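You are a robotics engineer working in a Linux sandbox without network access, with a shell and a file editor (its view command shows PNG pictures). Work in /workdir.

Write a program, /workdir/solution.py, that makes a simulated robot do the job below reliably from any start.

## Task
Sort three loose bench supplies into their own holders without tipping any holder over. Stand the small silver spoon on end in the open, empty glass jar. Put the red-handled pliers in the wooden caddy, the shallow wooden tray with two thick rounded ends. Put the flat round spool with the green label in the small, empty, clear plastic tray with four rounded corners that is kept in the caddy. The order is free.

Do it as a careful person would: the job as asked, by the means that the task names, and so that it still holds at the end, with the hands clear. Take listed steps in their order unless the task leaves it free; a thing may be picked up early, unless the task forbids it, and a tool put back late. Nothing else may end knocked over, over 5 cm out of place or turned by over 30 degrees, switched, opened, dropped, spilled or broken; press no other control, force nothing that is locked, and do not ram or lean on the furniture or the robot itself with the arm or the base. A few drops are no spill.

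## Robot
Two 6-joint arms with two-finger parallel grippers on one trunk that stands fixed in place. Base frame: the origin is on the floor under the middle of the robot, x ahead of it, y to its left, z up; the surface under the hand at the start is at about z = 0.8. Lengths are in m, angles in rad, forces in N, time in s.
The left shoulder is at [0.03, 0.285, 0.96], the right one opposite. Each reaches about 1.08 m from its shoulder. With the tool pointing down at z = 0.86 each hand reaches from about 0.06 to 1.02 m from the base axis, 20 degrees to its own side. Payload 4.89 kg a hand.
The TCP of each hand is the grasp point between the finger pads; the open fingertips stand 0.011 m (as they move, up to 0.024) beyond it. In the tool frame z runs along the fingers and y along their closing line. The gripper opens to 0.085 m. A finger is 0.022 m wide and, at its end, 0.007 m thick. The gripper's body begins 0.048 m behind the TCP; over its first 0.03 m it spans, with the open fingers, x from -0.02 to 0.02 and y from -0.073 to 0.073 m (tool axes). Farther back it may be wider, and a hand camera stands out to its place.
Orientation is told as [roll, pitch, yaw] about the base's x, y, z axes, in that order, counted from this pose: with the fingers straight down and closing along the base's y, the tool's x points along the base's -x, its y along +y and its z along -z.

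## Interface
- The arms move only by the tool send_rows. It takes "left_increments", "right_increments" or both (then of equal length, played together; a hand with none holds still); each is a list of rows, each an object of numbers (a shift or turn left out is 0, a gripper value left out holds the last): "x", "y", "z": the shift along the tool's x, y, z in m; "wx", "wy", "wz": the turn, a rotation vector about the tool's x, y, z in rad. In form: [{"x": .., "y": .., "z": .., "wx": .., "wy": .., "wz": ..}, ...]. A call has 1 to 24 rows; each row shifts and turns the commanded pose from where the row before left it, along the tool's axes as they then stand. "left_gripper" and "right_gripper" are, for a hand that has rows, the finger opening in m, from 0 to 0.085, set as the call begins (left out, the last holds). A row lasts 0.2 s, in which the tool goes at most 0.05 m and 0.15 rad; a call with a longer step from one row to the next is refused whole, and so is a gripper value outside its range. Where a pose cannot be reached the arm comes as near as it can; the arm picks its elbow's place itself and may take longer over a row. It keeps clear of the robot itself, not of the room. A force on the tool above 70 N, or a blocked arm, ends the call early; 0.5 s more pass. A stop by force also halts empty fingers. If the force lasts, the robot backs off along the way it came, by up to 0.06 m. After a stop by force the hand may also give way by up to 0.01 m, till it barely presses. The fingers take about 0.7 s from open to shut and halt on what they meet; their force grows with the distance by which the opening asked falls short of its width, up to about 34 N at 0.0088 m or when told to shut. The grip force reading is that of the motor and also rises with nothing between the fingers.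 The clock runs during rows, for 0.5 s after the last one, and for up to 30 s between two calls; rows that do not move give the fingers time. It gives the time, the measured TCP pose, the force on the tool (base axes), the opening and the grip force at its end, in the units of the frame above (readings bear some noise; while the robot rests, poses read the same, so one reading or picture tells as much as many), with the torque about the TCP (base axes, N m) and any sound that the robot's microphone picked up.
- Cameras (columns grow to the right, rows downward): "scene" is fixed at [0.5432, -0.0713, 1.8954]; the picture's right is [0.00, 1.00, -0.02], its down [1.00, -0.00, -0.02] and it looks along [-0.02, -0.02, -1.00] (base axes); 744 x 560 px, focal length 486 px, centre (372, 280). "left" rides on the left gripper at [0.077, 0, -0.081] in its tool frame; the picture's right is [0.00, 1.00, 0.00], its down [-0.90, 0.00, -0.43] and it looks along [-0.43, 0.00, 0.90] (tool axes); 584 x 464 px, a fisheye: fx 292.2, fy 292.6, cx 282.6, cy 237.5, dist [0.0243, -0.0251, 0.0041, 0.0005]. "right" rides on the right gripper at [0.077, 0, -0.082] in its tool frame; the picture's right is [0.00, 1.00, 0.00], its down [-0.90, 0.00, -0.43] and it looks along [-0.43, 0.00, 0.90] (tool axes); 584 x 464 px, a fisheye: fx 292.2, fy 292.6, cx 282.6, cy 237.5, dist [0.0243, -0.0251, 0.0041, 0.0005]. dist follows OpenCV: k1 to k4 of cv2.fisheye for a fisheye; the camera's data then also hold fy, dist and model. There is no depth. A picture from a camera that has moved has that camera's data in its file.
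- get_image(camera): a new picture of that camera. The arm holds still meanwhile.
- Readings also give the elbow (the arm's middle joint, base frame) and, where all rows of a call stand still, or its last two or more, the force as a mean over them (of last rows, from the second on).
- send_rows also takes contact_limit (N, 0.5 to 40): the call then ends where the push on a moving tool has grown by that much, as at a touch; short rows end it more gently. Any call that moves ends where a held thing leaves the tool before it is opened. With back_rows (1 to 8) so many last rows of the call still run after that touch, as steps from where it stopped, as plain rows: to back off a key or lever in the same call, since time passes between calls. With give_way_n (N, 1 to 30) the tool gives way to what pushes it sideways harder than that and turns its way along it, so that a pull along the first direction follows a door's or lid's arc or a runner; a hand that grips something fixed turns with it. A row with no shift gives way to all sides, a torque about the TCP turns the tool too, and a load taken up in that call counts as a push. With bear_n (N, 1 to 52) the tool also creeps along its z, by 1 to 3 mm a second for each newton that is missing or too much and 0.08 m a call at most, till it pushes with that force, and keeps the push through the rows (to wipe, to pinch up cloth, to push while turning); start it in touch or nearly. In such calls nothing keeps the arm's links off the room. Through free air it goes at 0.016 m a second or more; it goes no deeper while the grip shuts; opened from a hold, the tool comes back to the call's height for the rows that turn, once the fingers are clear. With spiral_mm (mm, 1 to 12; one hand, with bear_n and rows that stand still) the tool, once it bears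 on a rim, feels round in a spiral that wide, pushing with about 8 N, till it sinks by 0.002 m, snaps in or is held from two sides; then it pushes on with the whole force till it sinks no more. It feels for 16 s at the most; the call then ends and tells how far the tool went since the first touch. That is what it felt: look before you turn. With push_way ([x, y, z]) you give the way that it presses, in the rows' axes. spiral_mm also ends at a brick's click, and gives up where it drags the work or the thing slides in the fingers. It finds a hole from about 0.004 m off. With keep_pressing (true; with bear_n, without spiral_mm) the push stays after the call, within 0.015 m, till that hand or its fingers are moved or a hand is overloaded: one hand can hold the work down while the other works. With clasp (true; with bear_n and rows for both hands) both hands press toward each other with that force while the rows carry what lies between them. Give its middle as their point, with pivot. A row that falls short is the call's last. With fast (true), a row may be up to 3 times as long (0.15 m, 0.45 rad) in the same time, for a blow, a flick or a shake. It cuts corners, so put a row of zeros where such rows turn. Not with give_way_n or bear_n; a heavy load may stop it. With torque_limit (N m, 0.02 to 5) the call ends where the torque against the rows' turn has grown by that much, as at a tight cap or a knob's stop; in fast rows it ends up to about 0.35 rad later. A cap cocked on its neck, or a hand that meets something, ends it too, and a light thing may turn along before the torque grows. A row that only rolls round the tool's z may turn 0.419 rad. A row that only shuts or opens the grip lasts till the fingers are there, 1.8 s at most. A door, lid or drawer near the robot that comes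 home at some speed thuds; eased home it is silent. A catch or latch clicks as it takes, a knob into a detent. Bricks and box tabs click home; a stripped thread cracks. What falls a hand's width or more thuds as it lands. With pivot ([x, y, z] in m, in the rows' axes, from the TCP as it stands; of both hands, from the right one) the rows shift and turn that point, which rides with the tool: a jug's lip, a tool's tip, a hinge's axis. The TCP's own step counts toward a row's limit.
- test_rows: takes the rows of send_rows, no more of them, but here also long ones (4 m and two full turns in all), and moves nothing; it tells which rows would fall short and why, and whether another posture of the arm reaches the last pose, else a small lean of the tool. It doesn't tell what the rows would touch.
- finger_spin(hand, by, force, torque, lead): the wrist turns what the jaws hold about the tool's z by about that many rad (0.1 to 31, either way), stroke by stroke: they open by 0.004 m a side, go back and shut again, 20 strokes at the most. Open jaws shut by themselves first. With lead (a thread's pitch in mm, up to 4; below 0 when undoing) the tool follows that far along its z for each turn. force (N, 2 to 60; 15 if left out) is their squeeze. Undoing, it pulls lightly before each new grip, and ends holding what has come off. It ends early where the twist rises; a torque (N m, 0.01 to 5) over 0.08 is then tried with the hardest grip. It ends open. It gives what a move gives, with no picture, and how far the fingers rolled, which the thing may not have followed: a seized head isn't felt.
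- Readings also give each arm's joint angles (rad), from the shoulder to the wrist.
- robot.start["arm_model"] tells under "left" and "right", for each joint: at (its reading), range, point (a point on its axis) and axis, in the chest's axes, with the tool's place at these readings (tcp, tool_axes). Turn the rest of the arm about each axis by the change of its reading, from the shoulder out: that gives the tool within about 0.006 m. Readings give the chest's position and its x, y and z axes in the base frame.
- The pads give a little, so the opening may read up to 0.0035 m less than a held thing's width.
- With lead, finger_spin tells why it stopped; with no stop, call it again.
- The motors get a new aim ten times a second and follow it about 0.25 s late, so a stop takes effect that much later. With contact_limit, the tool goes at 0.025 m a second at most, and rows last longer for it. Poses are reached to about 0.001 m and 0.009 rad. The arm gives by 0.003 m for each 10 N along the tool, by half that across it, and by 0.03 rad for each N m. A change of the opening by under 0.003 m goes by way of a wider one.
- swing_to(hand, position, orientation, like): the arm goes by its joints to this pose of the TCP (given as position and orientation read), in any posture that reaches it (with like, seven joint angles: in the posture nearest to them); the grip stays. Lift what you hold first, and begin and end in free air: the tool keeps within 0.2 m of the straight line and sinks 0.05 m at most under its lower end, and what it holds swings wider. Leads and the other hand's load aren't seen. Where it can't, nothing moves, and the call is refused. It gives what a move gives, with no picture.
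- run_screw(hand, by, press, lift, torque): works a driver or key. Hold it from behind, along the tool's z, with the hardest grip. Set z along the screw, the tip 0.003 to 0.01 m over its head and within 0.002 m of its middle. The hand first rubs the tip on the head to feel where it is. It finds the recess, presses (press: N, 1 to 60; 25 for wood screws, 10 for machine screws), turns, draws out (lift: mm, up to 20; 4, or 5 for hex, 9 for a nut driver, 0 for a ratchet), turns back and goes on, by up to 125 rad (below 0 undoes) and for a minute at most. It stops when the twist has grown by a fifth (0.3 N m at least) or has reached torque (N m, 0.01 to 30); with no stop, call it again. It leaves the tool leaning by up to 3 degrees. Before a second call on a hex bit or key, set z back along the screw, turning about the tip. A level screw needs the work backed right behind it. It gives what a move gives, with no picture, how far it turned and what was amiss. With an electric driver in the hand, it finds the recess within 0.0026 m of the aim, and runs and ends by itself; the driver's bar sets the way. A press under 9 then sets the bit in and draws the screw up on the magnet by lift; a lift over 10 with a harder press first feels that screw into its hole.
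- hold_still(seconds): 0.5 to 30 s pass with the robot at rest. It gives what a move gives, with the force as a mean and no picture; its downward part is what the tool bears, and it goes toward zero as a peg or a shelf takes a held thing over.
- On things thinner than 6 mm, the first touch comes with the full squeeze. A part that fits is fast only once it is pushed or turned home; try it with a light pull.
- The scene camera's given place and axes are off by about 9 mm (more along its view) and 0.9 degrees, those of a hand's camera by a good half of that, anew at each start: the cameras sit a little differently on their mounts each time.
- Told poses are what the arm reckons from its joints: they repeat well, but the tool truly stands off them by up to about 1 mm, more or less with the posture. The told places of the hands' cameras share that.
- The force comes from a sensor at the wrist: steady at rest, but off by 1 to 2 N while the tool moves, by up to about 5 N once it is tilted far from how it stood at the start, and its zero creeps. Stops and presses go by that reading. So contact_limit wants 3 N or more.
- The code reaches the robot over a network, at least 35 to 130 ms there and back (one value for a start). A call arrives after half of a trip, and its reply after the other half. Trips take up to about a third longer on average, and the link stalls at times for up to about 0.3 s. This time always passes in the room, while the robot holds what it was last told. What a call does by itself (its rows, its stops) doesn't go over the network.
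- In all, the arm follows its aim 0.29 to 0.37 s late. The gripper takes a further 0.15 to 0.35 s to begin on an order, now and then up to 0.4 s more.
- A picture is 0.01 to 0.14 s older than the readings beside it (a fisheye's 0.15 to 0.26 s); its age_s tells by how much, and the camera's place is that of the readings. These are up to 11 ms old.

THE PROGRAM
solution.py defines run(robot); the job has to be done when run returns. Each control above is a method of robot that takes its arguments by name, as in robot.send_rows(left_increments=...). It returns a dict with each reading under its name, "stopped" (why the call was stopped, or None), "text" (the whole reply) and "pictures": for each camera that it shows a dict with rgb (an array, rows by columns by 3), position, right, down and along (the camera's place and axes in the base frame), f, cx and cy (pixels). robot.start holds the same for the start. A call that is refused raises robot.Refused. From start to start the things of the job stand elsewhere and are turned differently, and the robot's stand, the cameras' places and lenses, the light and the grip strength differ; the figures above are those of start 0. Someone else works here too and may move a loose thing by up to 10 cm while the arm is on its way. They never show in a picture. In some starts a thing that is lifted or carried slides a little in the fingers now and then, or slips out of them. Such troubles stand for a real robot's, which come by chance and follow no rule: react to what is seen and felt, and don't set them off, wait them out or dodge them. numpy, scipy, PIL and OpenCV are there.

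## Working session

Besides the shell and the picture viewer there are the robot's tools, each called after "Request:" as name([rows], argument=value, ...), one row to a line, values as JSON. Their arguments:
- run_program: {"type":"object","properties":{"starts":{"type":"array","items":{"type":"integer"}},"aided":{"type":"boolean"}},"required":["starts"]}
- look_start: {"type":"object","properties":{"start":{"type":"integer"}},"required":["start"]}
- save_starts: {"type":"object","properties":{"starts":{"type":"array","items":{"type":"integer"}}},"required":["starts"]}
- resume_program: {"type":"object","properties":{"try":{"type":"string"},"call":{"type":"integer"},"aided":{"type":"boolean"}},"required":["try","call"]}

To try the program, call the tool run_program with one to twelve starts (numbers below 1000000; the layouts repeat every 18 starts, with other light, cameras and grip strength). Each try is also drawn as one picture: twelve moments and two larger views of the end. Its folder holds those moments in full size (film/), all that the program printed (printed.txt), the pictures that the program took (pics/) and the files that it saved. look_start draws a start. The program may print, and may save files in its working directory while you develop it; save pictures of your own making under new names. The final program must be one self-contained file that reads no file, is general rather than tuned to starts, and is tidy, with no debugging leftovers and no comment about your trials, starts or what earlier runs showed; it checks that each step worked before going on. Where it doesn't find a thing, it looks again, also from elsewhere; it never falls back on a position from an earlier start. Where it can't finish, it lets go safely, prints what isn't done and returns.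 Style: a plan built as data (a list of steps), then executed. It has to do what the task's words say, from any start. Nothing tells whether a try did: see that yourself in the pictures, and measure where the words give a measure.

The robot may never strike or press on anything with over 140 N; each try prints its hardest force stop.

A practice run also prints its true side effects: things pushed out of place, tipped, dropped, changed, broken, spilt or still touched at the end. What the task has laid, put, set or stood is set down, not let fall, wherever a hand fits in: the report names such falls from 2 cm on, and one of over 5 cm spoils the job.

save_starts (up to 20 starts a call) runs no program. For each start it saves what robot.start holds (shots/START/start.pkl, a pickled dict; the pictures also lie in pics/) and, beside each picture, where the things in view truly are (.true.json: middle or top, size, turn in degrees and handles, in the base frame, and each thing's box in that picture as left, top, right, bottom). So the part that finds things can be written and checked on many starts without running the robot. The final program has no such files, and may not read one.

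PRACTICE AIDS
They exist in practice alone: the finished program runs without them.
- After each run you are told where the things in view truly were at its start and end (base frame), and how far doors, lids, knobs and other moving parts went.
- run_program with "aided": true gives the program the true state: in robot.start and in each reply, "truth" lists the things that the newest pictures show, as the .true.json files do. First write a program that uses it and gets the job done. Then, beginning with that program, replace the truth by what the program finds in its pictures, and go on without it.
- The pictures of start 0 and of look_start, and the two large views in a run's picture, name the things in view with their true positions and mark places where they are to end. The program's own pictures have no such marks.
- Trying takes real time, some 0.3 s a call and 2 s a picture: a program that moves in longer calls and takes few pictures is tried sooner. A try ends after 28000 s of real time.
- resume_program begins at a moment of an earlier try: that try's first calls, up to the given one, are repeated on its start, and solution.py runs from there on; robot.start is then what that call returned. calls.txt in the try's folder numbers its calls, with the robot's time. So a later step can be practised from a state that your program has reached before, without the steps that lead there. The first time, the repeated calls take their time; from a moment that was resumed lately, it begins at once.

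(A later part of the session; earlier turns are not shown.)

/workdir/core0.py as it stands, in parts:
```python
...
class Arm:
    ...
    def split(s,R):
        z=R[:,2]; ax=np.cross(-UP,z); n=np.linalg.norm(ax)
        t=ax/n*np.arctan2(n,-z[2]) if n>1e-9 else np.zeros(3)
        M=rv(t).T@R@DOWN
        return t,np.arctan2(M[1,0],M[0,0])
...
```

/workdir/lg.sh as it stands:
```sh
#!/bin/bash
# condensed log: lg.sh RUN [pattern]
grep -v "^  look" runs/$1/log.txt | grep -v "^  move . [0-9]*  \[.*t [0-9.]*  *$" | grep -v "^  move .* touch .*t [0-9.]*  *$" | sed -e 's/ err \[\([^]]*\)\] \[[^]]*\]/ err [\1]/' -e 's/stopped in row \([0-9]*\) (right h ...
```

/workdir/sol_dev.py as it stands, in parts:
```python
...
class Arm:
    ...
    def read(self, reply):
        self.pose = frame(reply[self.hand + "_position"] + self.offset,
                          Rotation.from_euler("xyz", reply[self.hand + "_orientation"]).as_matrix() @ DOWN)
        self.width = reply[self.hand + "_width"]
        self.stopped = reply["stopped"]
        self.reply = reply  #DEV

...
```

Request:
run_program(starts=[46,48,49,50,51,52,53,54,55,56,57,58], aided=true)

```text
start 46: the program ran to its end; ended at 310 s after 185 calls; force stops 0; side effects: none; picture: runs/016_start46/film.png
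truly, at the start (base frame, m): bead spoon middle [0.331, -0.139, 0.807], turned -60.0 degrees; empty bead jar middle [0.613, -0.164, 0.839], turned -93.0 degrees; pliers middle [0.619, -0.062, 0.808], turned -6.0 degrees; wooden caddy middle [0.371, 0.176, 0.828], turned 83.0 degrees; stretch cord spool middle [0.491, -0.158, 0.806], turned 46.0 degrees; clear spool tray middle [0.423, 0.088, 0.812], turned 83.0 degrees; cleaner lid middle [0.531, -0.3, 0.916], turned to -0.0 degrees (shut 0.0, open 100.0); cleaner start key middle [0.631, -0.3, 0.854], slid to -0.0 (shut 0.0, open 0.002); ultrasonic cleaner middle [0.547, -0.3, 0.855], turned 90.0 degrees; water jug middle [0.68, -0.48, 0.872], turned -180.0 degrees; beading wire spool middle [0.391, 0.159, 0.812], turned 32.0 degrees; needle case cap middle [0.479, 0.012, 0.818], turned 83.0 degrees; glue carton middle [0.451, 0.215, 0.818], turned 83.0 degrees; clear thread spool middle [0.347, 0.088, 0.81], turned 90.0 degrees; spool plug middle [0.339, 0.135, 0.811], turned 90.0 degrees; bead reamer middle [0.416, 0.237, 0.81], turned 82.0 degrees
truly, at the end (base frame, m): bead spoon middle [0.621, -0.171, 0.865], turned 142.0 degrees; empty bead jar middle [0.613, -0.164, 0.839], turned -94.0 degrees; pliers middle [0.31, 0.199, 0.813], turned -96.0 degrees; wooden caddy middle [0.37, 0.174, 0.828], turned 83.0 degrees; stretch cord spool middle [0.422, 0.086, 0.812], turned 31.0 degrees; clear spool tray middle [0.422, 0.086, 0.812], turned 83.0 degrees; cleaner lid middle [0.531, -0.3, 0.916], turned to -0.0 degrees (shut 0.0, open 100.0); cleaner start key middle [0.631, -0.3, 0.854], slid to -0.0 (shut 0.0, open 0.002); ultrasonic cleaner middle [0.547, -0.3, 0.855], turned 90.0 degrees; needle case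 cap middle [0.477, 0.01, 0.818], turned 83.0 degrees; ultrasonic cleaner plug middle [0.258, -0.25, 0.885], turned 90.0 degrees; silver cuff middle [0.778, -0.235, 0.816], turned 0.0 degrees; ultrasonic cleaner cord middle [0.346, -0.278, 0.811]; long packet of beads middle [0.697, 0.039, 0.803], turned 93.0 degrees; repair tray middle [0.8, -0.3, 0.807], turned 90.0 degrees; UV lamp start key middle [0.53, 0.695, 0.892], slid to -0.0 (shut 0.0, open 0.002)
truly, parts that move: cleaner lid turns from 0 (shut) to 100 (open) degrees: -0 at the start, -0 to -0 on the way, -0 at the end; cleaner start key slides from 0 (shut) to 2 (open) mm: -0 at the start, -0 to -0 on the way, -0 at the end; UV lamp start key slides from 0 (shut) to 2 (open) mm: -0 at the start, -0 to -0 on the way, -0 at the end; tweezer leg turns from 0 (shut) to 2 (open) degrees: -0 at the start, -0 to 0.4 on the way, -0 at the end

start 48: the program ran to its end; ended at 344 s after 207 calls; force stops 0; side effects: none; picture: runs/016_start48/film.png
truly, at the start (base frame, m): bead spoon middle [0.43, -0.1, 0.807], turned 90.0 degrees; empty bead jar middle [0.627, -0.093, 0.839], turned -68.0 degrees; pliers middle [0.832, -0.027, 0.808], turned -176.0 degrees; wooden caddy middle [0.521, 0.176, 0.828], turned 83.0 degrees; stretch cord spool middle [0.516, -0.172, 0.806], turned -108.0 degrees; clear spool tray middle [0.573, 0.088, 0.812], turned 83.0 degrees; cleaner lid middle [0.681, -0.3, 0.916], turned to -0.0 degrees (shut 0.0, open 100.0); ultrasonic cleaner plug middle [0.408, -0.25, 0.885], turned 90.0 degrees; ultrasonic cleaner middle [0.697, -0.3, 0.855], turned 90.0 degrees; ultrasonic cleaner cord middle [0.496, -0.278, 0.811]; beaded bangle middle [0.57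, -0.46, 0.804], turned 90.0 degrees; spool plug middle [0.489, 0.135, 0.811], turned 90.0 degrees; clear thread spool middle [0.497, 0.088, 0.81], turned 90.0 degrees; needle case cap middle [0.629, 0.012, 0.818], turned 83.0 degrees; beading wire spool middle [0.541, 0.159, 0.812], turned 32.0 degrees; beaded bangle middle [0.66, -0.46, 0.804], turned 90.0 degrees
truly, at the end (base frame, m): bead spoon middle [0.643, -0.101, 0.872], turned 152.0 degrees; empty bead jar middle [0.627, -0.093, 0.839], turned -68.0 degrees; pliers middle [0.46, 0.204, 0.813], turned -96.0 degrees; wooden caddy middle [0.521, 0.176, 0.828], turned 83.0 degrees; stretch cord spool middle [0.572, 0.089, 0.812], turned 134.0 degrees; clear spool tray middle [0.573, 0.088, 0.812], turned 83.0 degrees; cleaner lid middle [0.681, -0.3, 0.916], turned to -0.0 degrees (shut 0.0, open 100.0); ultrasonic cleaner plug middle [0.408, -0.25, 0.885], turned 90.0 degrees; ultrasonic cleaner cord middle [0.496, -0.278, 0.811]; needle case cap middle [0.629, 0.012, 0.818], turned 83.0 degrees; ultrasonic cleaner middle [0.697, -0.3, 0.855], turned 90.0 degrees; clear thread spool middle [0.497, 0.088, 0.81], turned 90.0 degrees; UV resin lamp plug middle [0.408, 0.66, 0.885], turned 90.0 degrees; spool plug middle [0.489, 0.135, 0.811], turned 90.0 degrees; beading wire spool middle [0.541, 0.159, 0.812], turned 32.0 degrees; beaded bangle middle [0.57, -0.46, 0.804], turned 90.0 degrees
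truly, parts that move: cleaner lid turns from 0 (shut) to 100 (open) degrees: -0 at the start, -0 to -0 on the way, -0 at the end; cleaner start key slides from 0 (shut) to 2 (open) mm: -0 at the start, -0 to -0 on the way, -0 at the end; tweezer leg turns from 0 (shut) to 2 (open) degrees: -0 at the start, -0 to 0.5 on the way, 0 at the end

start 49: the program ran to its end; ended at 709 s after 428 calls; force stops 0; side effects: bead spoon on the floor; bead spoon was dropped, not set down; picture: runs/016_start49/film.png
truly, at the start (base frame, m): bead spoon middle [0.455, -0.148, 0.807], turned 0.0 degrees; empty bead jar middle [0.776, -0.208, 0.839], turned 160.0 degrees; pliers middle [1.024, -0.08, 0.808], turned 5.0 degrees; wooden caddy middle [0.571, 0.126, 0.828], turned 83.0 degrees; stretch cord spool middle [0.665, -0.187, 0.806], turned 121.0 degrees; clear spool tray middle [0.623, 0.038, 0.812], turned 83.0 degrees; ultrasonic cleaner plug middle [0.458, -0.3, 0.885], turned 90.0 degrees; glue carton middle [0.651, 0.165, 0.818], turned 83.0 degrees; tweezer leg middle [0.567, 0.217, 0.809], turned to -0.0 degrees (shut 0.0, open 2.0); bead reamer middle [0.616, 0.187, 0.81], turned 82.0 degrees; steel tweezers middle [0.572, 0.218, 0.806], turned 16.0 degrees; cleaner lid middle [0.731, -0.35, 0.916], turned to -0.0 degrees (shut 0.0, open 100.0); beading wire spool middle [0.591, 0.109, 0.812], turned 32.0 degrees; ultrasonic cleaner cord middle [0.546, -0.328, 0.811]; spool plug middle [0.539, 0.085, 0.811], turned 90.0 degrees; marked zip packet middle [0.744, 0.231, 0.817], turned 136.0 degrees
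truly, at the end (base frame, m): bead spoon middle [0.229, -0.173, 0.007], turned 19.0 degrees; empty bead jar middle [0.776, -0.208, 0.839], turned 160.0 degrees; pliers middle [0.518, 0.151, 0.813], turned -105.0 degrees; wooden caddy middle [0.57, 0.125, 0.828], turned 83.0 degrees; stretch cord spool middle [0.621, 0.037, 0.812], turned 67.0 degrees; clear spool tray middle [0.622, 0.037, 0.812], turned 83.0 degrees; ultrasonic cleaner plug middle [0.458, -0.3, 0.885], turned 90.0 degrees; cleaner lid middle [0.731, -0.35, 0.916], turned to -0.0 degrees (shut 0.0, open 100.0); needle case cap middle [0.678, -0.039, 0.818], turned 83.0 degrees; ultrasonic cleaner cord middle [0.546, -0.328, 0.811]; clear thread spool middle [0.546, 0.038, 0.81], turned 90.0 degrees; spool plug middle [0.539, 0.085, 0.811], turned 90.0 degrees; ultrasonic cleaner middle [0.747, -0.35, 0.855], turned 90.0 degrees; beading wire spool middle [0.59, 0.108, 0.812], turned 32.0 degrees; UV resin lamp plug middle [0.458, 0.61, 0.885], turned 90.0 degrees; cleaner start key middle [0.831, -0.35, 0.854], slid to -0.0 (shut 0.0, open 0.002)
truly, parts that move: tweezer leg turns from 0 (shut) to 2 (open) degrees: -0 at the start, -0 to 1.5 on the way, 0.2 at the end; cleaner lid turns from 0 (shut) to 100 (open) degrees: -0 at the start, -0 to -0 on the way, -0 at the end; cleaner start key slides from 0 (shut) to 2 (open) mm: -0 at the start, -0 to -0 on the way, -0 at the end
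put the pliers in the caddy: the pliers slipped out of the fingers
put the pliers in the caddy: the fingers did not shut well on the pliers
put the pliers in the caddy: the fingers did not shut well on the pliers
stand the spoon in the jar: the spoon slipped out of the fingers
stand the spoon in the jar: no spoon in sight
stand the spoon in the jar: no spoon in sight
Not done: stand the spoon in the jar (no spoon in sight).

start 50: the program ran to its end; ended at 351 s after 208 calls; force stops 0; side effects: none; picture: runs/016_start50/film.png
truly, at the start (base frame, m): bead spoon middle [0.48, -0.15, 0.807], turned 90.0 degrees; empty bead jar middle [0.699, -0.13, 0.839], turned -179.0 degrees; pliers middle [0.945, -0.112, 0.808], turned -29.0 degrees; wooden caddy middle [0.571, 0.126, 0.828], turned 83.0 degrees; stretch cord spool middle [0.612, -0.162, 0.806], turned -152.0 degrees; clear spool tray middle [0.623, 0.038, 0.812], turned 83.0 degrees; ultrasonic cleaner plug middle [0.458, -0.3, 0.885], turned 90.0 degrees; beading wire spool middle [0.591, 0.109, 0.812], turned 32.0 degrees; spool plug middle [0.539, 0.085, 0.811], turned 90.0 degrees; tweezer leg middle [0.567, 0.217, 0.809], turned to -0.0 degrees (shut 0.0, open 2.0); bead reamer middle [0.616, 0.187, 0.81], turned 82.0 degrees; steel tweezers middle [0.572, 0.219, 0.806], turned 16.0 degrees; glue carton middle [0.651, 0.165, 0.818], turned 83.0 degrees; clear thread spool middle [0.546, 0.039, 0.81], turned 90.0 degrees; cleaner lid middle [0.731, -0.35, 0.916], turned to -0.0 degrees (shut 0.0, open 100.0); ultrasonic cleaner cord middle [0.546, -0.328, 0.811]
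truly, at the end (base frame, m): bead spoon middle [0.709, -0.134, 0.865], turned 157.0 degrees; empty bead jar middle [0.699, -0.13, 0.839], turned -179.0 degrees; pliers middle [0.507, 0.124, 0.813], turned -113.0 degrees; wooden caddy middle [0.57, 0.125, 0.828], turned 83.0 degrees; stretch cord spool middle [0.622, 0.036, 0.812], turned 143.0 degrees; clear spool tray middle [0.623, 0.038, 0.812], turned 83.0 degrees; ultrasonic cleaner plug middle [0.458, -0.3, 0.885], turned 90.0 degrees; cleaner lid middle [0.731, -0.35, 0.916], turned to -0.0 degrees (shut 0.0, open 100.0); needle case cap middle [0.678, -0.039, 0.818], turned 83.0 degrees; ultrasonic cleaner cord middle [0.546, -0.328, 0.811]; clear thread spool middle [0.546, 0.038, 0.81], turned 90.0 degrees; spool plug middle [0.539, 0.085, 0.811], turned 90.0 degrees; ultrasonic cleaner middle [0.747, -0.35, 0.855], turned 90.0 degrees; UV resin lamp plug middle [0.458, 0.61, 0.885], turned 90.0 degrees; beading wire spool middle [0.591, 0.109, 0.812], turned 32.0 degrees; cleaner start key middle [0.831, -0.35, 0.854], slid to -0.0 (shut 0.0, open 0.002)
truly, parts that move: tweezer leg turns from 0 (shut) to 2 (open) degrees: -0 at the start, -0 to -0 on the way, -0 at the end; cleaner lid turns from 0 (shut) to 100 (open) degrees: -0 at the start, -0 to -0 on the way, -0 at the end; cleaner start key slides from 0 (shut) to 2 (open) mm: -0 at the start, -0 to -0 on the way, -0 at the end

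start 51: the program ran to its end; ended at 381 s after 222 calls; force stops 0; side effects: none; picture: runs/016_start51/film.png
truly, at the start (base frame, m): bead spoon middle [0.547, -0.163, 0.807], turned -168.0 degrees; empty bead jar middle [0.792, -0.197, 0.839], turned -112.0 degrees; pliers middle [0.914, -0.187, 0.808], turned 120.0 degrees; wooden caddy middle [0.571, 0.076, 0.828], turned 83.0 degrees; stretch cord spool middle [0.549, -0.262, 0.806], turned -16.0 degrees; clear spool tray middle [0.623, -0.012, 0.812], turned 83.0 degrees; cleaner lid middle [0.731, -0.4, 0.916], turned to -0.0 degrees (shut 0.0, open 100.0); ultrasonic cleaner plug middle [0.458, -0.35, 0.885], turned 90.0 degrees; ultrasonic cleaner cord middle [0.546, -0.378, 0.811]; ultrasonic cleaner middle [0.747, -0.4, 0.855], turned 90.0 degrees; beaded bangle middle [0.62, -0.56, 0.804], turned 90.0 degrees; beaded bangle middle [0.71, -0.56, 0.804], turned 90.0 degrees; cleaner start key middle [0.831, -0.4, 0.854], slid to -0.0 (shut 0.0, open 0.002); polishing rouge bar middle [0.7, -0.64, 0.812], turned 170.0 degrees; spool plug middle [0.539, 0.035, 0.811], turned 90.0 degrees; felt polishing wheel middle [0.7, -0.748, 0.91], turned to -3600.0 degrees (shut -3600.0, open 3600.0)
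truly, at the end (base frame, m): bead spoon middle [0.799, -0.19, 0.865], turned -134.0 degrees; empty bead jar middle [0.792, -0.197, 0.839], turned -112.0 degrees; pliers middle [0.51, 0.1, 0.813], turned -95.0 degrees; wooden caddy middle [0.57, 0.075, 0.828], turned 83.0 degrees; stretch cord spool middle [0.622, -0.013, 0.812], turned -70.0 degrees; clear spool tray middle [0.623, -0.013, 0.812], turned 83.0 degrees; ultrasonic cleaner plug middle [0.458, -0.35, 0.885], turned 90.0 degrees; needle case cap middle [0.678, -0.088, 0.818], turned 83.0 degrees; clear thread spool middle [0.546, -0.012, 0.81], turned 90.0 degrees; spool plug middle [0.539, 0.035, 0.811], turned 90.0 degrees; beading wire spool middle [0.591, 0.059, 0.812], turned 32.0 degrees; cleaner lid middle [0.731, -0.4, 0.916], turned to -0.0 degrees (shut 0.0, open 100.0); ultrasonic cleaner cord middle [0.546, -0.378, 0.811]; UV resin lamp plug middle [0.458, 0.56, 0.885], turned 90.0 degrees; glue carton middle [0.65, 0.115, 0.818], turned 82.0 degrees; bead reamer middle [0.616, 0.136, 0.81], turned 82.0 degrees
truly, parts that move: cleaner lid turns from 0 (shut) to 100 (open) degrees: -0 at the start, -0 to -0 on the way, -0 at the end; cleaner start key slides from 0 (shut) to 2 (open) mm: -0 at the start, -0 to -0 on the way, -0 at the end; felt polishing wheel turns from -3600 (shut) to 3600 (open) degrees: -3600 at the start, -3600 to -3600 on the way, -3600 at the end; tweezer leg turns from 0 (shut) to 2 (open) degrees: -0 at the start, -0 to 0.2 on the way, -0 at the end
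put the spool in the clear tray: no spool between the fingers

start 52: the program ran to its end; ended at 378 s after 223 calls; force stops 0; side effects: none; picture: runs/016_start52/film.png
truly, at the start (base frame, m): bead spoon middle [0.257, -0.101, 0.807], turned 27.0 degrees; empty bead jar middle [0.499, -0.142, 0.839], turned 162.0 degrees; pliers middle [0.604, -0.097, 0.808], turned -87.0 degrees; wooden caddy middle [0.371, 0.176, 0.828], turned 83.0 degrees; stretch cord spool middle [0.395, -0.141, 0.806], turned 26.0 degrees; clear spool tray middle [0.423, 0.088, 0.812], turned 83.0 degrees; cleaner lid middle [0.531, -0.3, 0.916], turned to -0.0 degrees (shut 0.0, open 100.0); square glass bead middle [0.604, 0.307, 0.826], turned 164.0 degrees; marked zip packet middle [0.544, 0.281, 0.817], turned 136.0 degrees; leaf charm middle [0.572, 0.204, 0.812], turned 94.0 degrees; tangle of findings middle [0.569, 0.229, 0.807], turned 90.0 degrees; tangle of findings middle [0.598, 0.227, 0.807], turned 90.0 degrees; tangle of chain middle [0.57, 0.191, 0.807], turned 90.0 degrees; filigree disc middle [0.612, 0.19, 0.812], turned 90.0 degrees; tangle of findings middle [0.6, 0.185, 0.807], turned 90.0 degrees; teardrop blank middle [0.608, 0.165, 0.812], turned 28.0 degrees
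truly, at the end (base frame, m): bead spoon middle [0.515, -0.151, 0.872], turned 146.0 degrees; empty bead jar middle [0.499, -0.142, 0.839], turned 162.0 degrees; pliers middle [0.311, 0.198, 0.813], turned -90.0 degrees; wooden caddy middle [0.371, 0.175, 0.828], turned 83.0 degrees; stretch cord spool middle [0.423, 0.089, 0.812], turned -8.0 degrees; clear spool tray middle [0.423, 0.088, 0.812], turned 83.0 degrees; cleaner lid middle [0.531, -0.3, 0.916], turned to -0.0 degrees (shut 0.0, open 100.0); cleaner start key middle [0.631, -0.3, 0.854], slid to -0.0 (shut 0.0, open 0.002); ultrasonic cleaner middle [0.547, -0.3, 0.855], turned 90.0 degrees; needle case cap middle [0.479, 0.012, 0.818], turned 83.0 degrees; ultrasonic cleaner plug middle [0.258, -0.25, 0.885], turned 90.0 degrees; silver cuff middle [0.778, -0.235, 0.816], turned 0.0 degrees; ultrasonic cleaner cord middle [0.346, -0.278, 0.811]; long packet of beads middle [0.697, 0.039, 0.803], turned 93.0 degrees; repair tray middle [0.8, -0.3, 0.807], turned 90.0 degrees; water jug middle [0.68, -0.48, 0.872], turned -180.0 degrees
truly, parts that move: cleaner lid turns from 0 (shut) to 100 (open) degrees: -0 at the start, -0 to -0 on the way, -0 at the end; cleaner start key slides from 0 (shut) to 2 (open) mm: -0 at the start, -0 to -0 on the way, -0 at the end; UV lamp start key slides from 0 (shut) to 2 (open) mm: -0 at the start, -0 to -0 on the way, -0 at the end; tweezer leg turns from 0 (shut) to 2 (open) degrees: -0 at the start, -0 to 0.6 on the way, -0 at the end
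put the spool in the clear tray: no spool between the fingers

start 53: the program ran to its end; ended at 368 s after 223 calls; force stops 0; side effects: none; picture: runs/016_start53/film.png
truly, at the start (base frame, m): bead spoon middle [0.322, -0.204, 0.807], turned -14.0 degrees; empty bead jar middle [0.435, -0.079, 0.839], turned 118.0 degrees; pliers middle [0.646, -0.063, 0.808], turned -171.0 degrees; wooden caddy middle [0.371, 0.176, 0.828], turned 83.0 degrees; stretch cord spool middle [0.309, -0.101, 0.806], turned -98.0 degrees; clear spool tray middle [0.423, 0.088, 0.812], turned 83.0 degrees; cleaner lid middle [0.531, -0.3, 0.916], turned to -0.0 degrees (shut 0.0, open 100.0); glue carton middle [0.451, 0.215, 0.818], turned 83.0 degrees; leaf charm middle [0.572, 0.204, 0.812], turned 94.0 degrees; marked zip packet middle [0.544, 0.281, 0.817], turned 136.0 degrees; tangle of chain middle [0.57, 0.191, 0.807], turned 90.0 degrees; tangle of findings middle [0.569, 0.229, 0.807], turned 90.0 degrees; square glass bead middle [0.604, 0.307, 0.826], turned 164.0 degrees; tangle of chain middle [0.588, 0.167, 0.807], turned 90.0 degrees; teardrop blank middle [0.608, 0.165, 0.812], turned 28.0 degrees; tangle of findings middle [0.598, 0.227, 0.807], turned 90.0 degrees
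truly, at the end (base frame, m): bead spoon middle [0.45, -0.089, 0.872], turned 127.0 degrees; empty bead jar middle [0.435, -0.079, 0.839], turned 118.0 degrees; pliers middle [0.31, 0.203, 0.813], turned -91.0 degrees; wooden caddy middle [0.371, 0.175, 0.828], turned 83.0 degrees; stretch cord spool middle [0.423, 0.088, 0.812], turned 87.0 degrees; clear spool tray middle [0.423, 0.088, 0.812], turned 83.0 degrees; cleaner lid middle [0.531, -0.3, 0.916], turned to -0.0 degrees (shut 0.0, open 100.0); cleaner start key middle [0.631, -0.3, 0.854], slid to -0.0 (shut 0.0, open 0.002); ultrasonic cleaner middle [0.547, -0.3, 0.855], turned 90.0 degrees; needle case cap middle [0.479, 0.012, 0.818], turned 83.0 degrees; ultrasonic cleaner plug middle [0.258, -0.25, 0.885], turned 90.0 degrees; silver cuff middle [0.778, -0.235, 0.816], turned 0.0 degrees; ultrasonic cleaner cord middle [0.346, -0.278, 0.811]; long packet of beads middle [0.697, 0.039, 0.803], turned 93.0 degrees; repair tray middle [0.8, -0.3, 0.807], turned 90.0 degrees; water jug middle [0.68, -0.48, 0.872], turned -180.0 degrees
truly, parts that move: cleaner lid turns from 0 (shut) to 100 (open) degrees: -0 at the start, -0 to -0 on the way, -0 at the end; cleaner start key slides from 0 (shut) to 2 (open) mm: -0 at the start, -0 to -0 on the way, -0 at the end; UV lamp start key slides from 0 (shut) to 2 (open) mm: -0 at the start, -0 to -0 on the way, -0 at the end; tweezer leg turns from 0 (shut) to 2 (open) degrees: -0 at the start, -0 to 0.2 on the way, -0 at the end
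put the spool in the clear tray: no spool between the fingers

start 54: the program ran to its end; ended at 405 s after 256 calls; force stops 0; side effects: none; picture: runs/016_start54/film.png
truly, at the start (base frame, m): bead spoon middle [0.499, -0.236, 0.807], turned -15.0 degrees; empty bead jar middle [0.64, -0.203, 0.839], turned 142.0 degrees; pliers middle [0.879, -0.19, 0.808], turned 176.0 degrees; wooden caddy middle [0.521, 0.126, 0.828], turned 83.0 degrees; stretch cord spool middle [0.447, -0.14, 0.806], turned 78.0 degrees; clear spool tray middle [0.573, 0.038, 0.812], turned 83.0 degrees; cleaner lid middle [0.681, -0.35, 0.916], turned to -0.0 degrees (shut 0.0, open 100.0); ultrasonic cleaner plug middle [0.408, -0.3, 0.885], turned 90.0 degrees; beading wire spool middle [0.541, 0.109, 0.812], turned 32.0 degrees; glue carton middle [0.601, 0.165, 0.818], turned 83.0 degrees; bead reamer middle [0.566, 0.187, 0.81], turned 82.0 degrees; spool plug middle [0.489, 0.085, 0.811], turned 90.0 degrees; tweezer leg middle [0.517, 0.217, 0.809], turned to -0.0 degrees (shut 0.0, open 2.0); clear thread spool middle [0.496, 0.039, 0.81], turned 90.0 degrees; steel tweezers middle [0.522, 0.219, 0.806], turned 16.0 degrees; ultrasonic cleaner cord middle [0.496, -0.328, 0.811]
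truly, at the end (base frame, m): bead spoon middle [0.652, -0.216, 0.872], turned 134.0 degrees; empty bead jar middle [0.64, -0.203, 0.839], turned 142.0 degrees; pliers middle [0.463, 0.135, 0.813], turned -123.0 degrees; wooden caddy middle [0.52, 0.124, 0.828], turned 83.0 degrees; stretch cord spool middle [0.572, 0.037, 0.812], turned -6.0 degrees; clear spool tray middle [0.572, 0.036, 0.812], turned 83.0 degrees; ultrasonic cleaner plug middle [0.408, -0.3, 0.885], turned 90.0 degrees; cleaner lid middle [0.681, -0.35, 0.916], turned to -0.0 degrees (shut 0.0, open 100.0); needle case cap middle [0.627, -0.04, 0.818], turned 83.0 degrees; ultrasonic cleaner cord middle [0.496, -0.328, 0.811]; clear thread spool middle [0.495, 0.037, 0.81], turned 90.0 degrees; ultrasonic cleaner middle [0.697, -0.35, 0.855], turned 90.0 degrees; spool plug middle [0.488, 0.083, 0.811], turned 90.0 degrees; beading wire spool middle [0.541, 0.107, 0.812], turned 32.0 degrees; UV resin lamp plug middle [0.408, 0.61, 0.885], turned 90.0 degrees; cleaner start key middle [0.781, -0.35, 0.854], slid to -0.0 (shut 0.0, open 0.002)
truly, parts that move: cleaner lid turns from 0 (shut) to 100 (open) degrees: -0 at the start, -0 to -0 on the way, -0 at the end; tweezer leg turns from 0 (shut) to 2 (open) degrees: -0 at the start, -0 to 0.7 on the way, -0 at the end; cleaner start key slides from 0 (shut) to 2 (open) mm: -0 at the start, -0 to -0 on the way, -0 at the end

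start 55: the program ran to its end; ended at 419 s after 233 calls; force stops 0; side effects: none; picture: runs/016_start55/film.png
truly, at the start (base frame, m): bead spoon middle [0.455, -0.198, 0.807], turned -13.0 degrees; empty bead jar middle [0.798, -0.191, 0.839], turned 20.0 degrees; pliers middle [0.924, -0.104, 0.808], turned 7.0 degrees; wooden caddy middle [0.571, 0.126, 0.828], turned 83.0 degrees; stretch cord spool middle [0.621, -0.159, 0.806], turned 177.0 degrees; clear spool tray middle [0.623, 0.038, 0.812], turned 83.0 degrees; ultrasonic cleaner plug middle [0.458, -0.3, 0.885], turned 90.0 degrees; cleaner lid middle [0.731, -0.35, 0.916], turned to -0.0 degrees (shut 0.0, open 100.0); ultrasonic cleaner cord middle [0.546, -0.328, 0.811]; tweezer leg middle [0.567, 0.217, 0.809], turned to -0.0 degrees (shut 0.0, open 2.0); steel tweezers middle [0.572, 0.218, 0.806], turned 16.0 degrees; bead reamer middle [0.616, 0.187, 0.81], turned 82.0 degrees; glue carton middle [0.651, 0.165, 0.818], turned 83.0 degrees; beading wire spool middle [0.591, 0.109, 0.812], turned 32.0 degrees; spool plug middle [0.539, 0.085, 0.811], turned 90.0 degrees; ultrasonic cleaner middle [0.747, -0.35, 0.855], turned 90.0 degrees
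truly, at the end (base frame, m): bead spoon middle [0.806, -0.197, 0.865], turned 148.0 degrees; empty bead jar middle [0.798, -0.191, 0.839], turned 20.0 degrees; pliers middle [0.513, 0.155, 0.813], turned -92.0 degrees; wooden caddy middle [0.57, 0.124, 0.828], turned 83.0 degrees; stretch cord spool middle [0.623, 0.037, 0.812], turned 105.0 degrees; clear spool tray middle [0.622, 0.036, 0.812], turned 83.0 degrees; ultrasonic cleaner plug middle [0.458, -0.3, 0.885], turned 90.0 degrees; cleaner lid middle [0.731, -0.35, 0.916], turned to -0.0 degrees (shut 0.0, open 100.0); needle case cap middle [0.677, -0.04, 0.818], turned 83.0 degrees; ultrasonic cleaner cord middle [0.546, -0.328, 0.811]; clear thread spool middle [0.545, 0.037, 0.81], turned 90.0 degrees; spool plug middle [0.538, 0.084, 0.811], turned 90.0 degrees; ultrasonic cleaner middle [0.747, -0.35, 0.855], turned 90.0 degrees; beading wire spool middle [0.59, 0.107, 0.812], turned 32.0 degrees; UV resin lamp plug middle [0.458, 0.61, 0.885], turned 90.0 degrees; cleaner start key middle [0.831, -0.35, 0.854], slid to -0.0 (shut 0.0, open 0.002)
truly, parts that move: cleaner lid turns from 0 (shut) to 100 (open) degrees: -0 at the start, -0 to -0 on the way, -0 at the end; tweezer leg turns from 0 (shut) to 2 (open) degrees: -0 at the start, -0 to 0.6 on the way, 0 at the end; cleaner start key slides from 0 (shut) to 2 (open) mm: -0 at the start, -0 to -0 on the way, -0 at the end
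stand the spoon in the jar: the spoon cannot be put in as it is held

start 56: the program ran to its end; ended at 350 s after 207 calls; force stops 0; side effects: none; picture: runs/016_start56/film.png
truly, at the start (base frame, m): bead spoon middle [0.288, -0.143, 0.807], turned 116.0 degrees; empty bead jar middle [0.471, -0.133, 0.839], turned -52.0 degrees; pliers middle [0.802, -0.052, 0.808], turned 8.0 degrees; wooden caddy middle [0.371, 0.176, 0.828], turned 83.0 degrees; stretch cord spool middle [0.581, -0.124, 0.806], turned -77.0 degrees; clear spool tray middle [0.423, 0.088, 0.812], turned 83.0 degrees; cleaner lid middle [0.531, -0.3, 0.916], turned to -0.0 degrees (shut 0.0, open 100.0); cleaner start key middle [0.631, -0.3, 0.854], slid to -0.0 (shut 0.0, open 0.002); water jug middle [0.68, -0.48, 0.872], turned -180.0 degrees; ultrasonic cleaner middle [0.547, -0.3, 0.855], turned 90.0 degrees; beaded bangle middle [0.51, -0.46, 0.804], turned 90.0 degrees; glue carton middle [0.451, 0.215, 0.818], turned 83.0 degrees; marked zip packet middle [0.544, 0.281, 0.817], turned 136.0 degrees; small glue bottle middle [0.451, 0.223, 0.815], turned 160.0 degrees; leaf charm middle [0.572, 0.204, 0.812], turned 94.0 degrees; head pin middle [0.583, 0.204, 0.813], turned -61.0 degrees
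truly, at the end (base frame, m): bead spoon middle [0.479, -0.139, 0.865], turned 139.0 degrees; empty bead jar middle [0.471, -0.133, 0.839], turned -52.0 degrees; pliers middle [0.316, 0.204, 0.813], turned -97.0 degrees; wooden caddy middle [0.371, 0.176, 0.828], turned 83.0 degrees; stretch cord spool middle [0.423, 0.089, 0.812], turned -149.0 degrees; clear spool tray middle [0.423, 0.088, 0.812], turned 83.0 degrees; cleaner lid middle [0.531, -0.3, 0.916], turned to -0.0 degrees (shut 0.0, open 100.0); cleaner start key middle [0.631, -0.3, 0.854], slid to -0.0 (shut 0.0, open 0.002); ultrasonic cleaner middle [0.547, -0.3, 0.855], turned 90.0 degrees; needle case cap middle [0.479, 0.012, 0.818], turned 83.0 degrees; ultrasonic cleaner plug middle [0.258, -0.25, 0.885], turned 90.0 degrees; silver cuff middle [0.778, -0.235, 0.816], turned 0.0 degrees; ultrasonic cleaner cord middle [0.346, -0.278, 0.811]; long packet of beads middle [0.697, 0.039, 0.803], turned 93.0 degrees; repair tray middle [0.8, -0.3, 0.807], turned 90.0 degrees; water jug middle [0.68, -0.48, 0.872], turned -180.0 degrees
truly, parts that move: cleaner lid turns from 0 (shut) to 100 (open) degrees: -0 at the start, -0 to -0 on the way, -0 at the end; cleaner start key slides from 0 (shut) to 2 (open) mm: -0 at the start, -0 to -0 on the way, -0 at the end; felt polishing wheel turns from -3600 (shut) to 3600 (open) degrees: -3600 at the start, -3600 to -3600 on the way, -3600 at the end; UV lamp start key slides from 0 (shut) to 2 (open) mm: -0 at the start, -0 to -0 on the way, -0 at the end; tweezer leg turns from 0 (shut) to 2 (open) degrees: -0 at the start, -0 to 0.8 on the way, 0.1 at the end

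start 57: the program ran to its end; ended at 322 s after 186 calls; force stops 0; side effects: none; picture: runs/016_start57/film.png
truly, at the start (base frame, m): bead spoon middle [0.409, -0.054, 0.807], turned 176.0 degrees; empty bead jar middle [0.62, -0.121, 0.839], turned -15.0 degrees; pliers middle [0.92, -0.079, 0.808], turned 131.0 degrees; wooden caddy middle [0.521, 0.176, 0.828], turned 83.0 degrees; stretch cord spool middle [0.509, -0.159, 0.806], turned -53.0 degrees; clear spool tray middle [0.573, 0.088, 0.812], turned 83.0 degrees; beading wire spool middle [0.541, 0.159, 0.812], turned 32.0 degrees; spool plug middle [0.489, 0.135, 0.811], turned 90.0 degrees; glue carton middle [0.601, 0.215, 0.818], turned 83.0 degrees; clear thread spool middle [0.497, 0.088, 0.81], turned 90.0 degrees; bead reamer middle [0.566, 0.237, 0.81], turned 82.0 degrees; ultrasonic cleaner plug middle [0.408, -0.25, 0.885], turned 90.0 degrees; tweezer leg middle [0.517, 0.267, 0.809], turned to -0.0 degrees (shut 0.0, open 2.0); steel tweezers middle [0.522, 0.268, 0.806], turned 16.0 degrees; needle case cap middle [0.629, 0.012, 0.818], turned 83.0 degrees; cleaner lid middle [0.681, -0.3, 0.916], turned to -0.0 degrees (shut 0.0, open 100.0)
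truly, at the end (base frame, m): bead spoon middle [0.61, -0.117, 0.865], turned -20.0 degrees; empty bead jar middle [0.62, -0.121, 0.839], turned -15.0 degrees; pliers middle [0.483, 0.205, 0.813], turned 68.0 degrees; wooden caddy middle [0.521, 0.176, 0.828], turned 83.0 degrees; stretch cord spool middle [0.572, 0.088, 0.812], turned -179.0 degrees; clear spool tray middle [0.573, 0.088, 0.812], turned 83.0 degrees; cleaner lid middle [0.681, -0.3, 0.916], turned to -0.0 degrees (shut 0.0, open 100.0); ultrasonic cleaner plug middle [0.408, -0.25, 0.885], turned 90.0 degrees; ultrasonic cleaner cord middle [0.496, -0.278, 0.811]; ultrasonic cleaner middle [0.697, -0.3, 0.855], turned 90.0 degrees; needle case cap middle [0.629, 0.012, 0.818], turned 83.0 degrees; cleaner start key middle [0.781, -0.3, 0.854], slid to -0.0 (shut 0.0, open 0.002); clear thread spool middle [0.497, 0.088, 0.81], turned 90.0 degrees; UV resin lamp plug middle [0.408, 0.66, 0.885], turned 90.0 degrees; spool plug middle [0.489, 0.135, 0.811], turned 90.0 degrees; beading wire spool middle [0.541, 0.159, 0.812], turned 32.0 degrees
truly, parts that move: tweezer leg turns from 0 (shut) to 2 (open) degrees: -0 at the start, -0 to 0.2 on the way, 0.2 at the end; cleaner lid turns from 0 (shut) to 100 (open) degrees: -0 at the start, -0 to -0 on the way, -0 at the end; cleaner start key slides from 0 (shut) to 2 (open) mm: -0 at the start, -0 to -0 on the way, -0 at the end

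start 58: the program ran to its end; ended at 372 s after 205 calls; force stops 0; side effects: none; picture: runs/016_start58/film.png
truly, at the start (base frame, m): bead spoon middle [0.275, -0.148, 0.807], turned -42.0 degrees; empty bead jar middle [0.411, -0.181, 0.839], turned 0.0 degrees; pliers middle [0.754, -0.071, 0.808], turned -21.0 degrees; wooden caddy middle [0.371, 0.176, 0.828], turned 83.0 degrees; stretch cord spool middle [0.453, -0.09, 0.806], turned -138.0 degrees; clear spool tray middle [0.423, 0.088, 0.812], turned 83.0 degrees; cleaner lid middle [0.531, -0.3, 0.916], turned to -0.0 degrees (shut 0.0, open 100.0); ultrasonic cleaner middle [0.547, -0.3, 0.855], turned 90.0 degrees; cleaner start key middle [0.631, -0.3, 0.854], slid to -0.0 (shut 0.0, open 0.002); glue carton middle [0.451, 0.215, 0.818], turned 83.0 degrees; beading wire spool middle [0.391, 0.159, 0.812], turned 32.0 degrees; needle case cap middle [0.479, 0.012, 0.818], turned 83.0 degrees; ultrasonic cleaner plug middle [0.258, -0.25, 0.885], turned 90.0 degrees; bead reamer middle [0.416, 0.237, 0.81], turned 82.0 degrees; spool plug middle [0.339, 0.135, 0.811], turned 90.0 degrees; clear thread spool middle [0.347, 0.088, 0.81], turned 90.0 degrees
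truly, at the end (base frame, m): bead spoon middle [0.426, -0.19, 0.872], turned 146.0 degrees; empty bead jar middle [0.411, -0.181, 0.839], turned 0.0 degrees; pliers middle [0.31, 0.201, 0.813], turned -96.0 degrees; wooden caddy middle [0.371, 0.176, 0.828], turned 83.0 degrees; stretch cord spool middle [0.422, 0.089, 0.812], turned 114.0 degrees; clear spool tray middle [0.423, 0.088, 0.812], turned 83.0 degrees; cleaner lid middle [0.531, -0.3, 0.916], turned to -0.0 degrees (shut 0.0, open 100.0); cleaner start key middle [0.631, -0.3, 0.854], slid to -0.0 (shut 0.0, open 0.002); ultrasonic cleaner middle [0.547, -0.3, 0.855], turned 90.0 degrees; needle case cap middle [0.479, 0.012, 0.818], turned 83.0 degrees; ultrasonic cleaner plug middle [0.258, -0.25, 0.885], turned 90.0 degrees; silver cuff middle [0.778, -0.235, 0.816], turned 0.0 degrees; ultrasonic cleaner cord middle [0.346, -0.278, 0.811]; long packet of beads middle [0.698, 0.048, 0.803], turned 92.0 degrees; repair tray middle [0.8, -0.3, 0.807], turned 90.0 degrees; water jug middle [0.68, -0.48, 0.872], turned -180.0 degrees
truly, parts that move: cleaner lid turns from 0 (shut) to 100 (open) degrees: -0 at the start, -0 to -0 on the way, -0 at the end; cleaner start key slides from 0 (shut) to 2 (open) mm: -0 at the start, -0 to -0 on the way, -0 at the end; UV lamp start key slides from 0 (shut) to 2 (open) mm: -0 at the start, -0 to -0 on the way, -0 at the end; tweezer leg turns from 0 (shut) to 2 (open) degrees: -0 at the start, -0 to 0.4 on the way, -0 at the end
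put the pliers in the caddy: the fingers met something over the pliers
```

```bash
cd /workdir; ./lg.sh 016_start49 | sed -n "/== fetch \['spoon/,/no spoon in sight/p" | head -50 | cut -c1-170; echo; grep -n "" runs/016_start49/log.txt | sed -n "/== fetch \['spoon/,/slipped/p" | grep "move" | cut -c1-220 | tail -8
```

```text
== fetch ['spoon', 'jar']
 grasp options 652 direct 9.0 any 0.9
 grasp spoon 0.7 [-21.8 0 27.1] [180 -19 -0.] 0.024 True
 find spoon 1 [(0.45, '[454.3 -149.7 800.] [0 0 0.1]')] [0.45, 0.41, 0.3, 0.29, 0.27, 0.25, 0.23, 0.16] moved 1.1
 bottom 0.42 [-0.1 -0.1 0.] [0 0 -0.1]
 move r 2 touch [0.432 -0.1489 0.8272] err [-0.4 0.4 2.] w 0.0241 F [1.5, -1.3, 0.6] t 362.0 TOUCH
 grip 0 -> 0.0075 23.3 F [1.4, -0.7, 0.7] t 363.5 
 rise 0.0002
 taken [0.1 -1.2 -0.] [0 0 1.]
 TRUE spoon (0.439, -0.148, 0.852) 0.0 0 (0.845, 0.859) in tool [15 -1 27.]
 held spoon 0.4 0.41 change [-0.3 -0.1 -0.2] [-0.5 -1.2 -0.2]
== carry ['spoon', 'jar']
 place [794.4 -219.7 879.2] [0 77 150.]
 move r 36 [0.4544 -0.161 0.9638] err [-304 96.2 0.2] w 0.0 F [0.5, -1.4, 0.9] t 372.6 LEFT row 10
 grip 0.02 -> 0.02 0.0 F [0.7, -1.0, -0.7] t 373.9 
!! the spoon slipped out of the fingers
== fetch ['spoon', 'jar']
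 TRUE spoon (0.229, -0.173, 0.007) 19.0 18 (-0.004, 0.019) in tool [13 123 971.]
 propped [(0.07, '[699 -331.8 805.6] [13.3 1.6 -87.4]')]
 find spoon 2 [(0.22, '[590.3 -344.6 800.] [0 0 8.3]')] [0.22, 0.22, 0.19, 0.18, 0.17, 0.05, 0.03, 0.0] moved 240.9
 propped [(0.05, '[750.6 -337.2 813.4] [-0.4 2.4 86.8]')]
 find spoon 5 [(0.19, '[207.7 -225 800.] [0 0 83.8]')] [0.19, 0.02, 0.01, 0.01, 0.0, -0.0, -0.01, -0.02] moved 332.9
 propped [(0.3, '[940.3 -313.5 799.3] [-29.8 3.4 87.]')]
 find spoon 16 [(0.23, '[996.5 -244.4 800.] [0 0 179.]')] [0.23, 0.22, 0.18, 0.18, 0.16, 0.16, 0.12, 0.11] moved 661.1
 propped [(0.27, '[731.2 126.7 809.9] [1.6 1.8 92.1]')]
 find spoon 14 [(0.23, '[731.2 126.7 809.9] [1.6 1.8 92.1]')] [0.23, 0.22, 0.2, 0.19, 0.19, 0.17, 0.17, 0.15, 0.14] moved 445.1
!! no spoon in sight
== fetch ['spoon', 'jar']
 propped [(0.07, '[694.7 -342.1 810.6] [-8.8 7.2 -92.7]')]
 find spoon 2 [(0.22, '[405.9 -182.3 800.] [0 0 87.6]')] [0.22, 0.21, 0.17, 0.17, 0.14, 0.05, 0.03, 0.0] moved 156.8
 propped [(0.05, '[749.1 -335.1 811.8] [-2 0.9 89.8]')]
 find spoon 5 [(0.17, '[207.5 -226.1 800.] [0 0 83.8]')] [0.17, 0.17, 0.08, 0.03, 0.03, 0.01, 0.0, -0.0, -0.01] moved 333.0
 propped [(0.28, '[940.5 -326.7 799.7] [-30.9 3.5 87.1]')]
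 find spoon 16 [(0.22, '[998.7 -244.2 800.] [0 0 178.7]')] [0.22, 0.21, 0.18, 0.18, 0.15, 0.14, 0.12, 0.12] moved 663.4
 propped [(0.26, '[730.7 131.2 804.5] [7.1 1.3 94.4]')]
 find spoon 14 [(0.23, '[730.7 136.8 800.] [0 0 96.3]')] [0.23, 0.23, 0.22, 0.2, 0.18, 0.17, 0.17, 0.16, 0.03, 0.02] moved 451.6
!! no spoon in sight

408:  move r 8  [ 0.8527 -0.2059  0.9212] err [ 1.3  0.3 -0.2] [0.002 0.004 0.005] w 0.02 F [-0.8, -0.3, -0.8] t 674.2  
410:  move r 7  [ 0.8267 -0.047   0.9318] err [-0.2 -0.1 -0.7] [-0.004  0.001 -0.   ] w 0.02 F [0.4, -1.1, -1.2] t 678.0  
412:  move r 8  [ 0.9342 -0.2187  0.9453] err [ 0.6  0.5 -0.2] [ 0.002 -0.002  0.001] w 0.02 F [0.6, -0.9, -0.9] t 681.9  
414:  move r 6  [ 0.9056 -0.0697  0.9583] err [-0.3  0.3 -0.5] [-0.003  0.003  0.001] w 0.02 F [0.6, -1.6, -0.4] t 685.5  
416:  move r 7  [ 1.0018 -0.2321  0.9717] err [-0.3 -0.6  0.2] [ 0.    -0.     0.002] w 0.02 F [1.1, -1.1, 0.0] t 689.3  
418:  move r 6  [ 0.9712 -0.0918  0.9833] err [-0.   0.1  0.5] [-0.003 -0.003 -0.   ] w 0.02 F [2.0, -0.9, 0.1] t 693.0  
421: find spoon 14 [(0.23, '[730.7 136.8 800. ] [ 0.   0.  96.3]')] [0.23, 0.23, 0.22, 0.2, 0.18, 0.17, 0.17, 0.16, 0.03, 0.02] moved 451.6
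424:  move r 15  [ 0.5503 -0.1509  1.0994] err [ 0.3 -0.9 -0.6] [ 0.    -0.004  0.   ] w 0.02 F [0.3, -0.4, -0.2] t 709.4  
```

View /workdir/runs/016_start49/film.png

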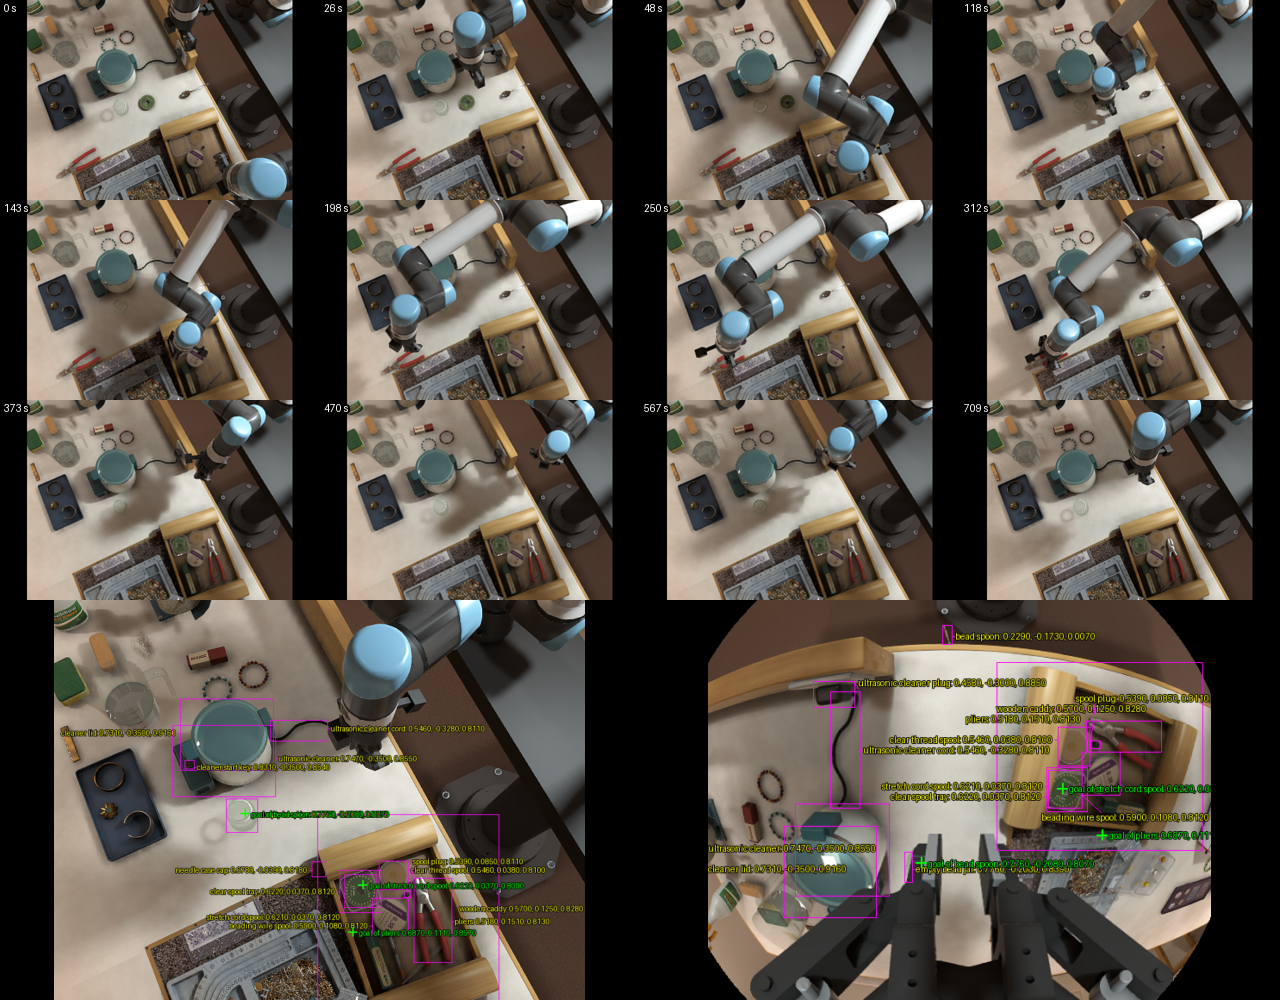

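```bash
cd /workdir; cat > /tmp/sl.py <<'E'
import glob,re,numpy as np
for f in sorted(glob.glob('/workdir/runs/0*/log.txt')):
    r=f.split('/')[3]
    if int(r[:3])<7 or r[:3]=='013': continue
    L=open(f).read().split('\n')
    for i,l in enumerate(L):
        m=re.search(r'!! the (\w+) slipped',l)
        if not m: continue
        n=m.group(1)
        mv=[x for x in L[:i] if x.startswith('  move')][-1]
        b=[x for x in L[:i] if 'TRUE '+n in x]; a=[x for x in L[i:] if 'TRUE '+n in x]
        step=[x for x in L[:i] if x.startswith('==')][-1].split()[1]
        g=lambda x:re.search(r'\((.*?)\) (\S+) (\S+)',x).group(0)
        row=re.search(r'row (\d+)',mv)
        print(r[1:].replace('start',''),n,step,'rows',mv.split()[2],'at',row and row.group(1),np.round([float(v) for v in re.search(r'\[(.*?)\]',mv).group(1).split()],2),b and g(b[-1]),'->',a and g(a[0]))
E
python /tmp/sl.py | cut -c1-170
```

```text
08_19 spoon fetch rows 5 at 5 [ 0.38 -0.18  0.88] (0.454, -0.2, 0.807) -17.0 1 -> (0.442, -0.2, 0.807) -17.0 18
08_19 spoon carry rows 29 at 8 [ 0.39 -0.18  1.02] (0.413, -0.189, 0.867) -15.0 98 -> (0.468, -0.161, 0.807) 99.0 13
08_20 spoon fetch rows 5 at None [ 0.38 -0.15  0.89] (0.329, -0.106, 0.807) 143.0 0 -> (0.343, -0.12, 0.807) 143.0 13
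08_21 pliers carry rows 21 at 21 [0.52 0.17 0.97] (0.913, -0.069, 0.875) 134.0 1 -> (0.501, 0.162, 0.824) 71.0 26
09_20 pliers lay_pliers rows 21 at 9 [0.66 0.03 0.89] (0.802, -0.052, 0.855) 8.0 1 -> (0.762, -0.028, 0.808) 6.0 1
09_20 pliers fetch rows 5 at 4 [ 0.76 -0.02  0.84] (0.762, -0.029, 0.808) 6.0 1 -> (0.763, -0.033, 0.808) 6.0 1
09_20 pliers fetch rows 5 at 5 [ 0.76 -0.03  0.87] (0.762, -0.03, 0.808) 7.0 1 -> (0.762, -0.032, 0.808) 8.0 1
09_20 pliers lay_pliers rows 21 at 1 [ 0.76 -0.02  0.87] (0.765, -0.046, 0.808) 12.0 1 -> (0.765, -0.045, 0.808) 12.0 1
09_20 pliers fetch rows 5 at 5 [ 0.76 -0.04  0.87] (0.765, -0.045, 0.808) 12.0 1 -> (0.768, -0.047, 0.808) 16.0 1
09_20 spoon fetch rows 5 at 5 [ 0.28 -0.12  0.87] (0.288, -0.143, 0.807) 117.0 1 -> (0.288, -0.143, 0.807) 116.0 5
09_24 spoon fetch rows 5 at None [ 0.55 -0.11  0.87] (0.512, -0.12, 0.807) -161.0 1 -> (0.525, -0.118, 0.807) -161.0 5
11_25 pliers fetch rows 5 at 5 [ 0.95 -0.15  0.87] [] -> (0.96, -0.151, 0.808) 139.0 1
11_30 pliers fetch rows 5 at 5 [ 0.83 -0.03  0.87] [] -> (0.833, -0.032, 0.808) -175.0 1
11_30 pliers fetch rows 4 at 4 [ 0.85 -0.04  0.87] (0.832, -0.032, 0.808) -176.0 1 -> (0.837, -0.032, 0.808) -174.0 1
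11_32 spoon fetch rows 4 at None [ 0.49 -0.14  0.87] (0.479, -0.166, 0.807) 74.0 0 -> (0.48, -0.167, 0.807) 74.0 1
12_37 pliers lay_pliers rows 20 at 8 [ 0.82 -0.04  0.9 ] (0.916, -0.105, 0.855) 7.0 1 -> (0.921, -0.096, 0.808) 2.0 1
12_37 spoon fetch rows 5 at 5 [ 0.4  -0.18  0.87] (0.455, -0.199, 0.807) -17.0 3 -> (0.436, -0.194, 0.806) -16.0 13
12_47 spoon carry rows 14 at 8 [ 0.55 -0.22  1.  ] (0.507, -0.223, 0.847) -164.0 0 -> (0.545, -0.204, 0.807) -164.0 18
12_47 spoon fetch rows 5 at 5 [ 0.58 -0.19  0.87] (0.546, -0.206, 0.807) -159.0 13 -> (0.554, -0.205, 0.807) -160.0 0
16_49 pliers fetch rows 5 at 5 [ 0.98 -0.08  0.87] [] -> (1.005, -0.082, 0.808) 3.0 1
16_49 spoon carry rows 36 at 10 [ 0.45 -0.16  0.96] (0.439, -0.148, 0.852) 0.0 0 -> (0.229, -0.173, 0.007) 19.0 18
```

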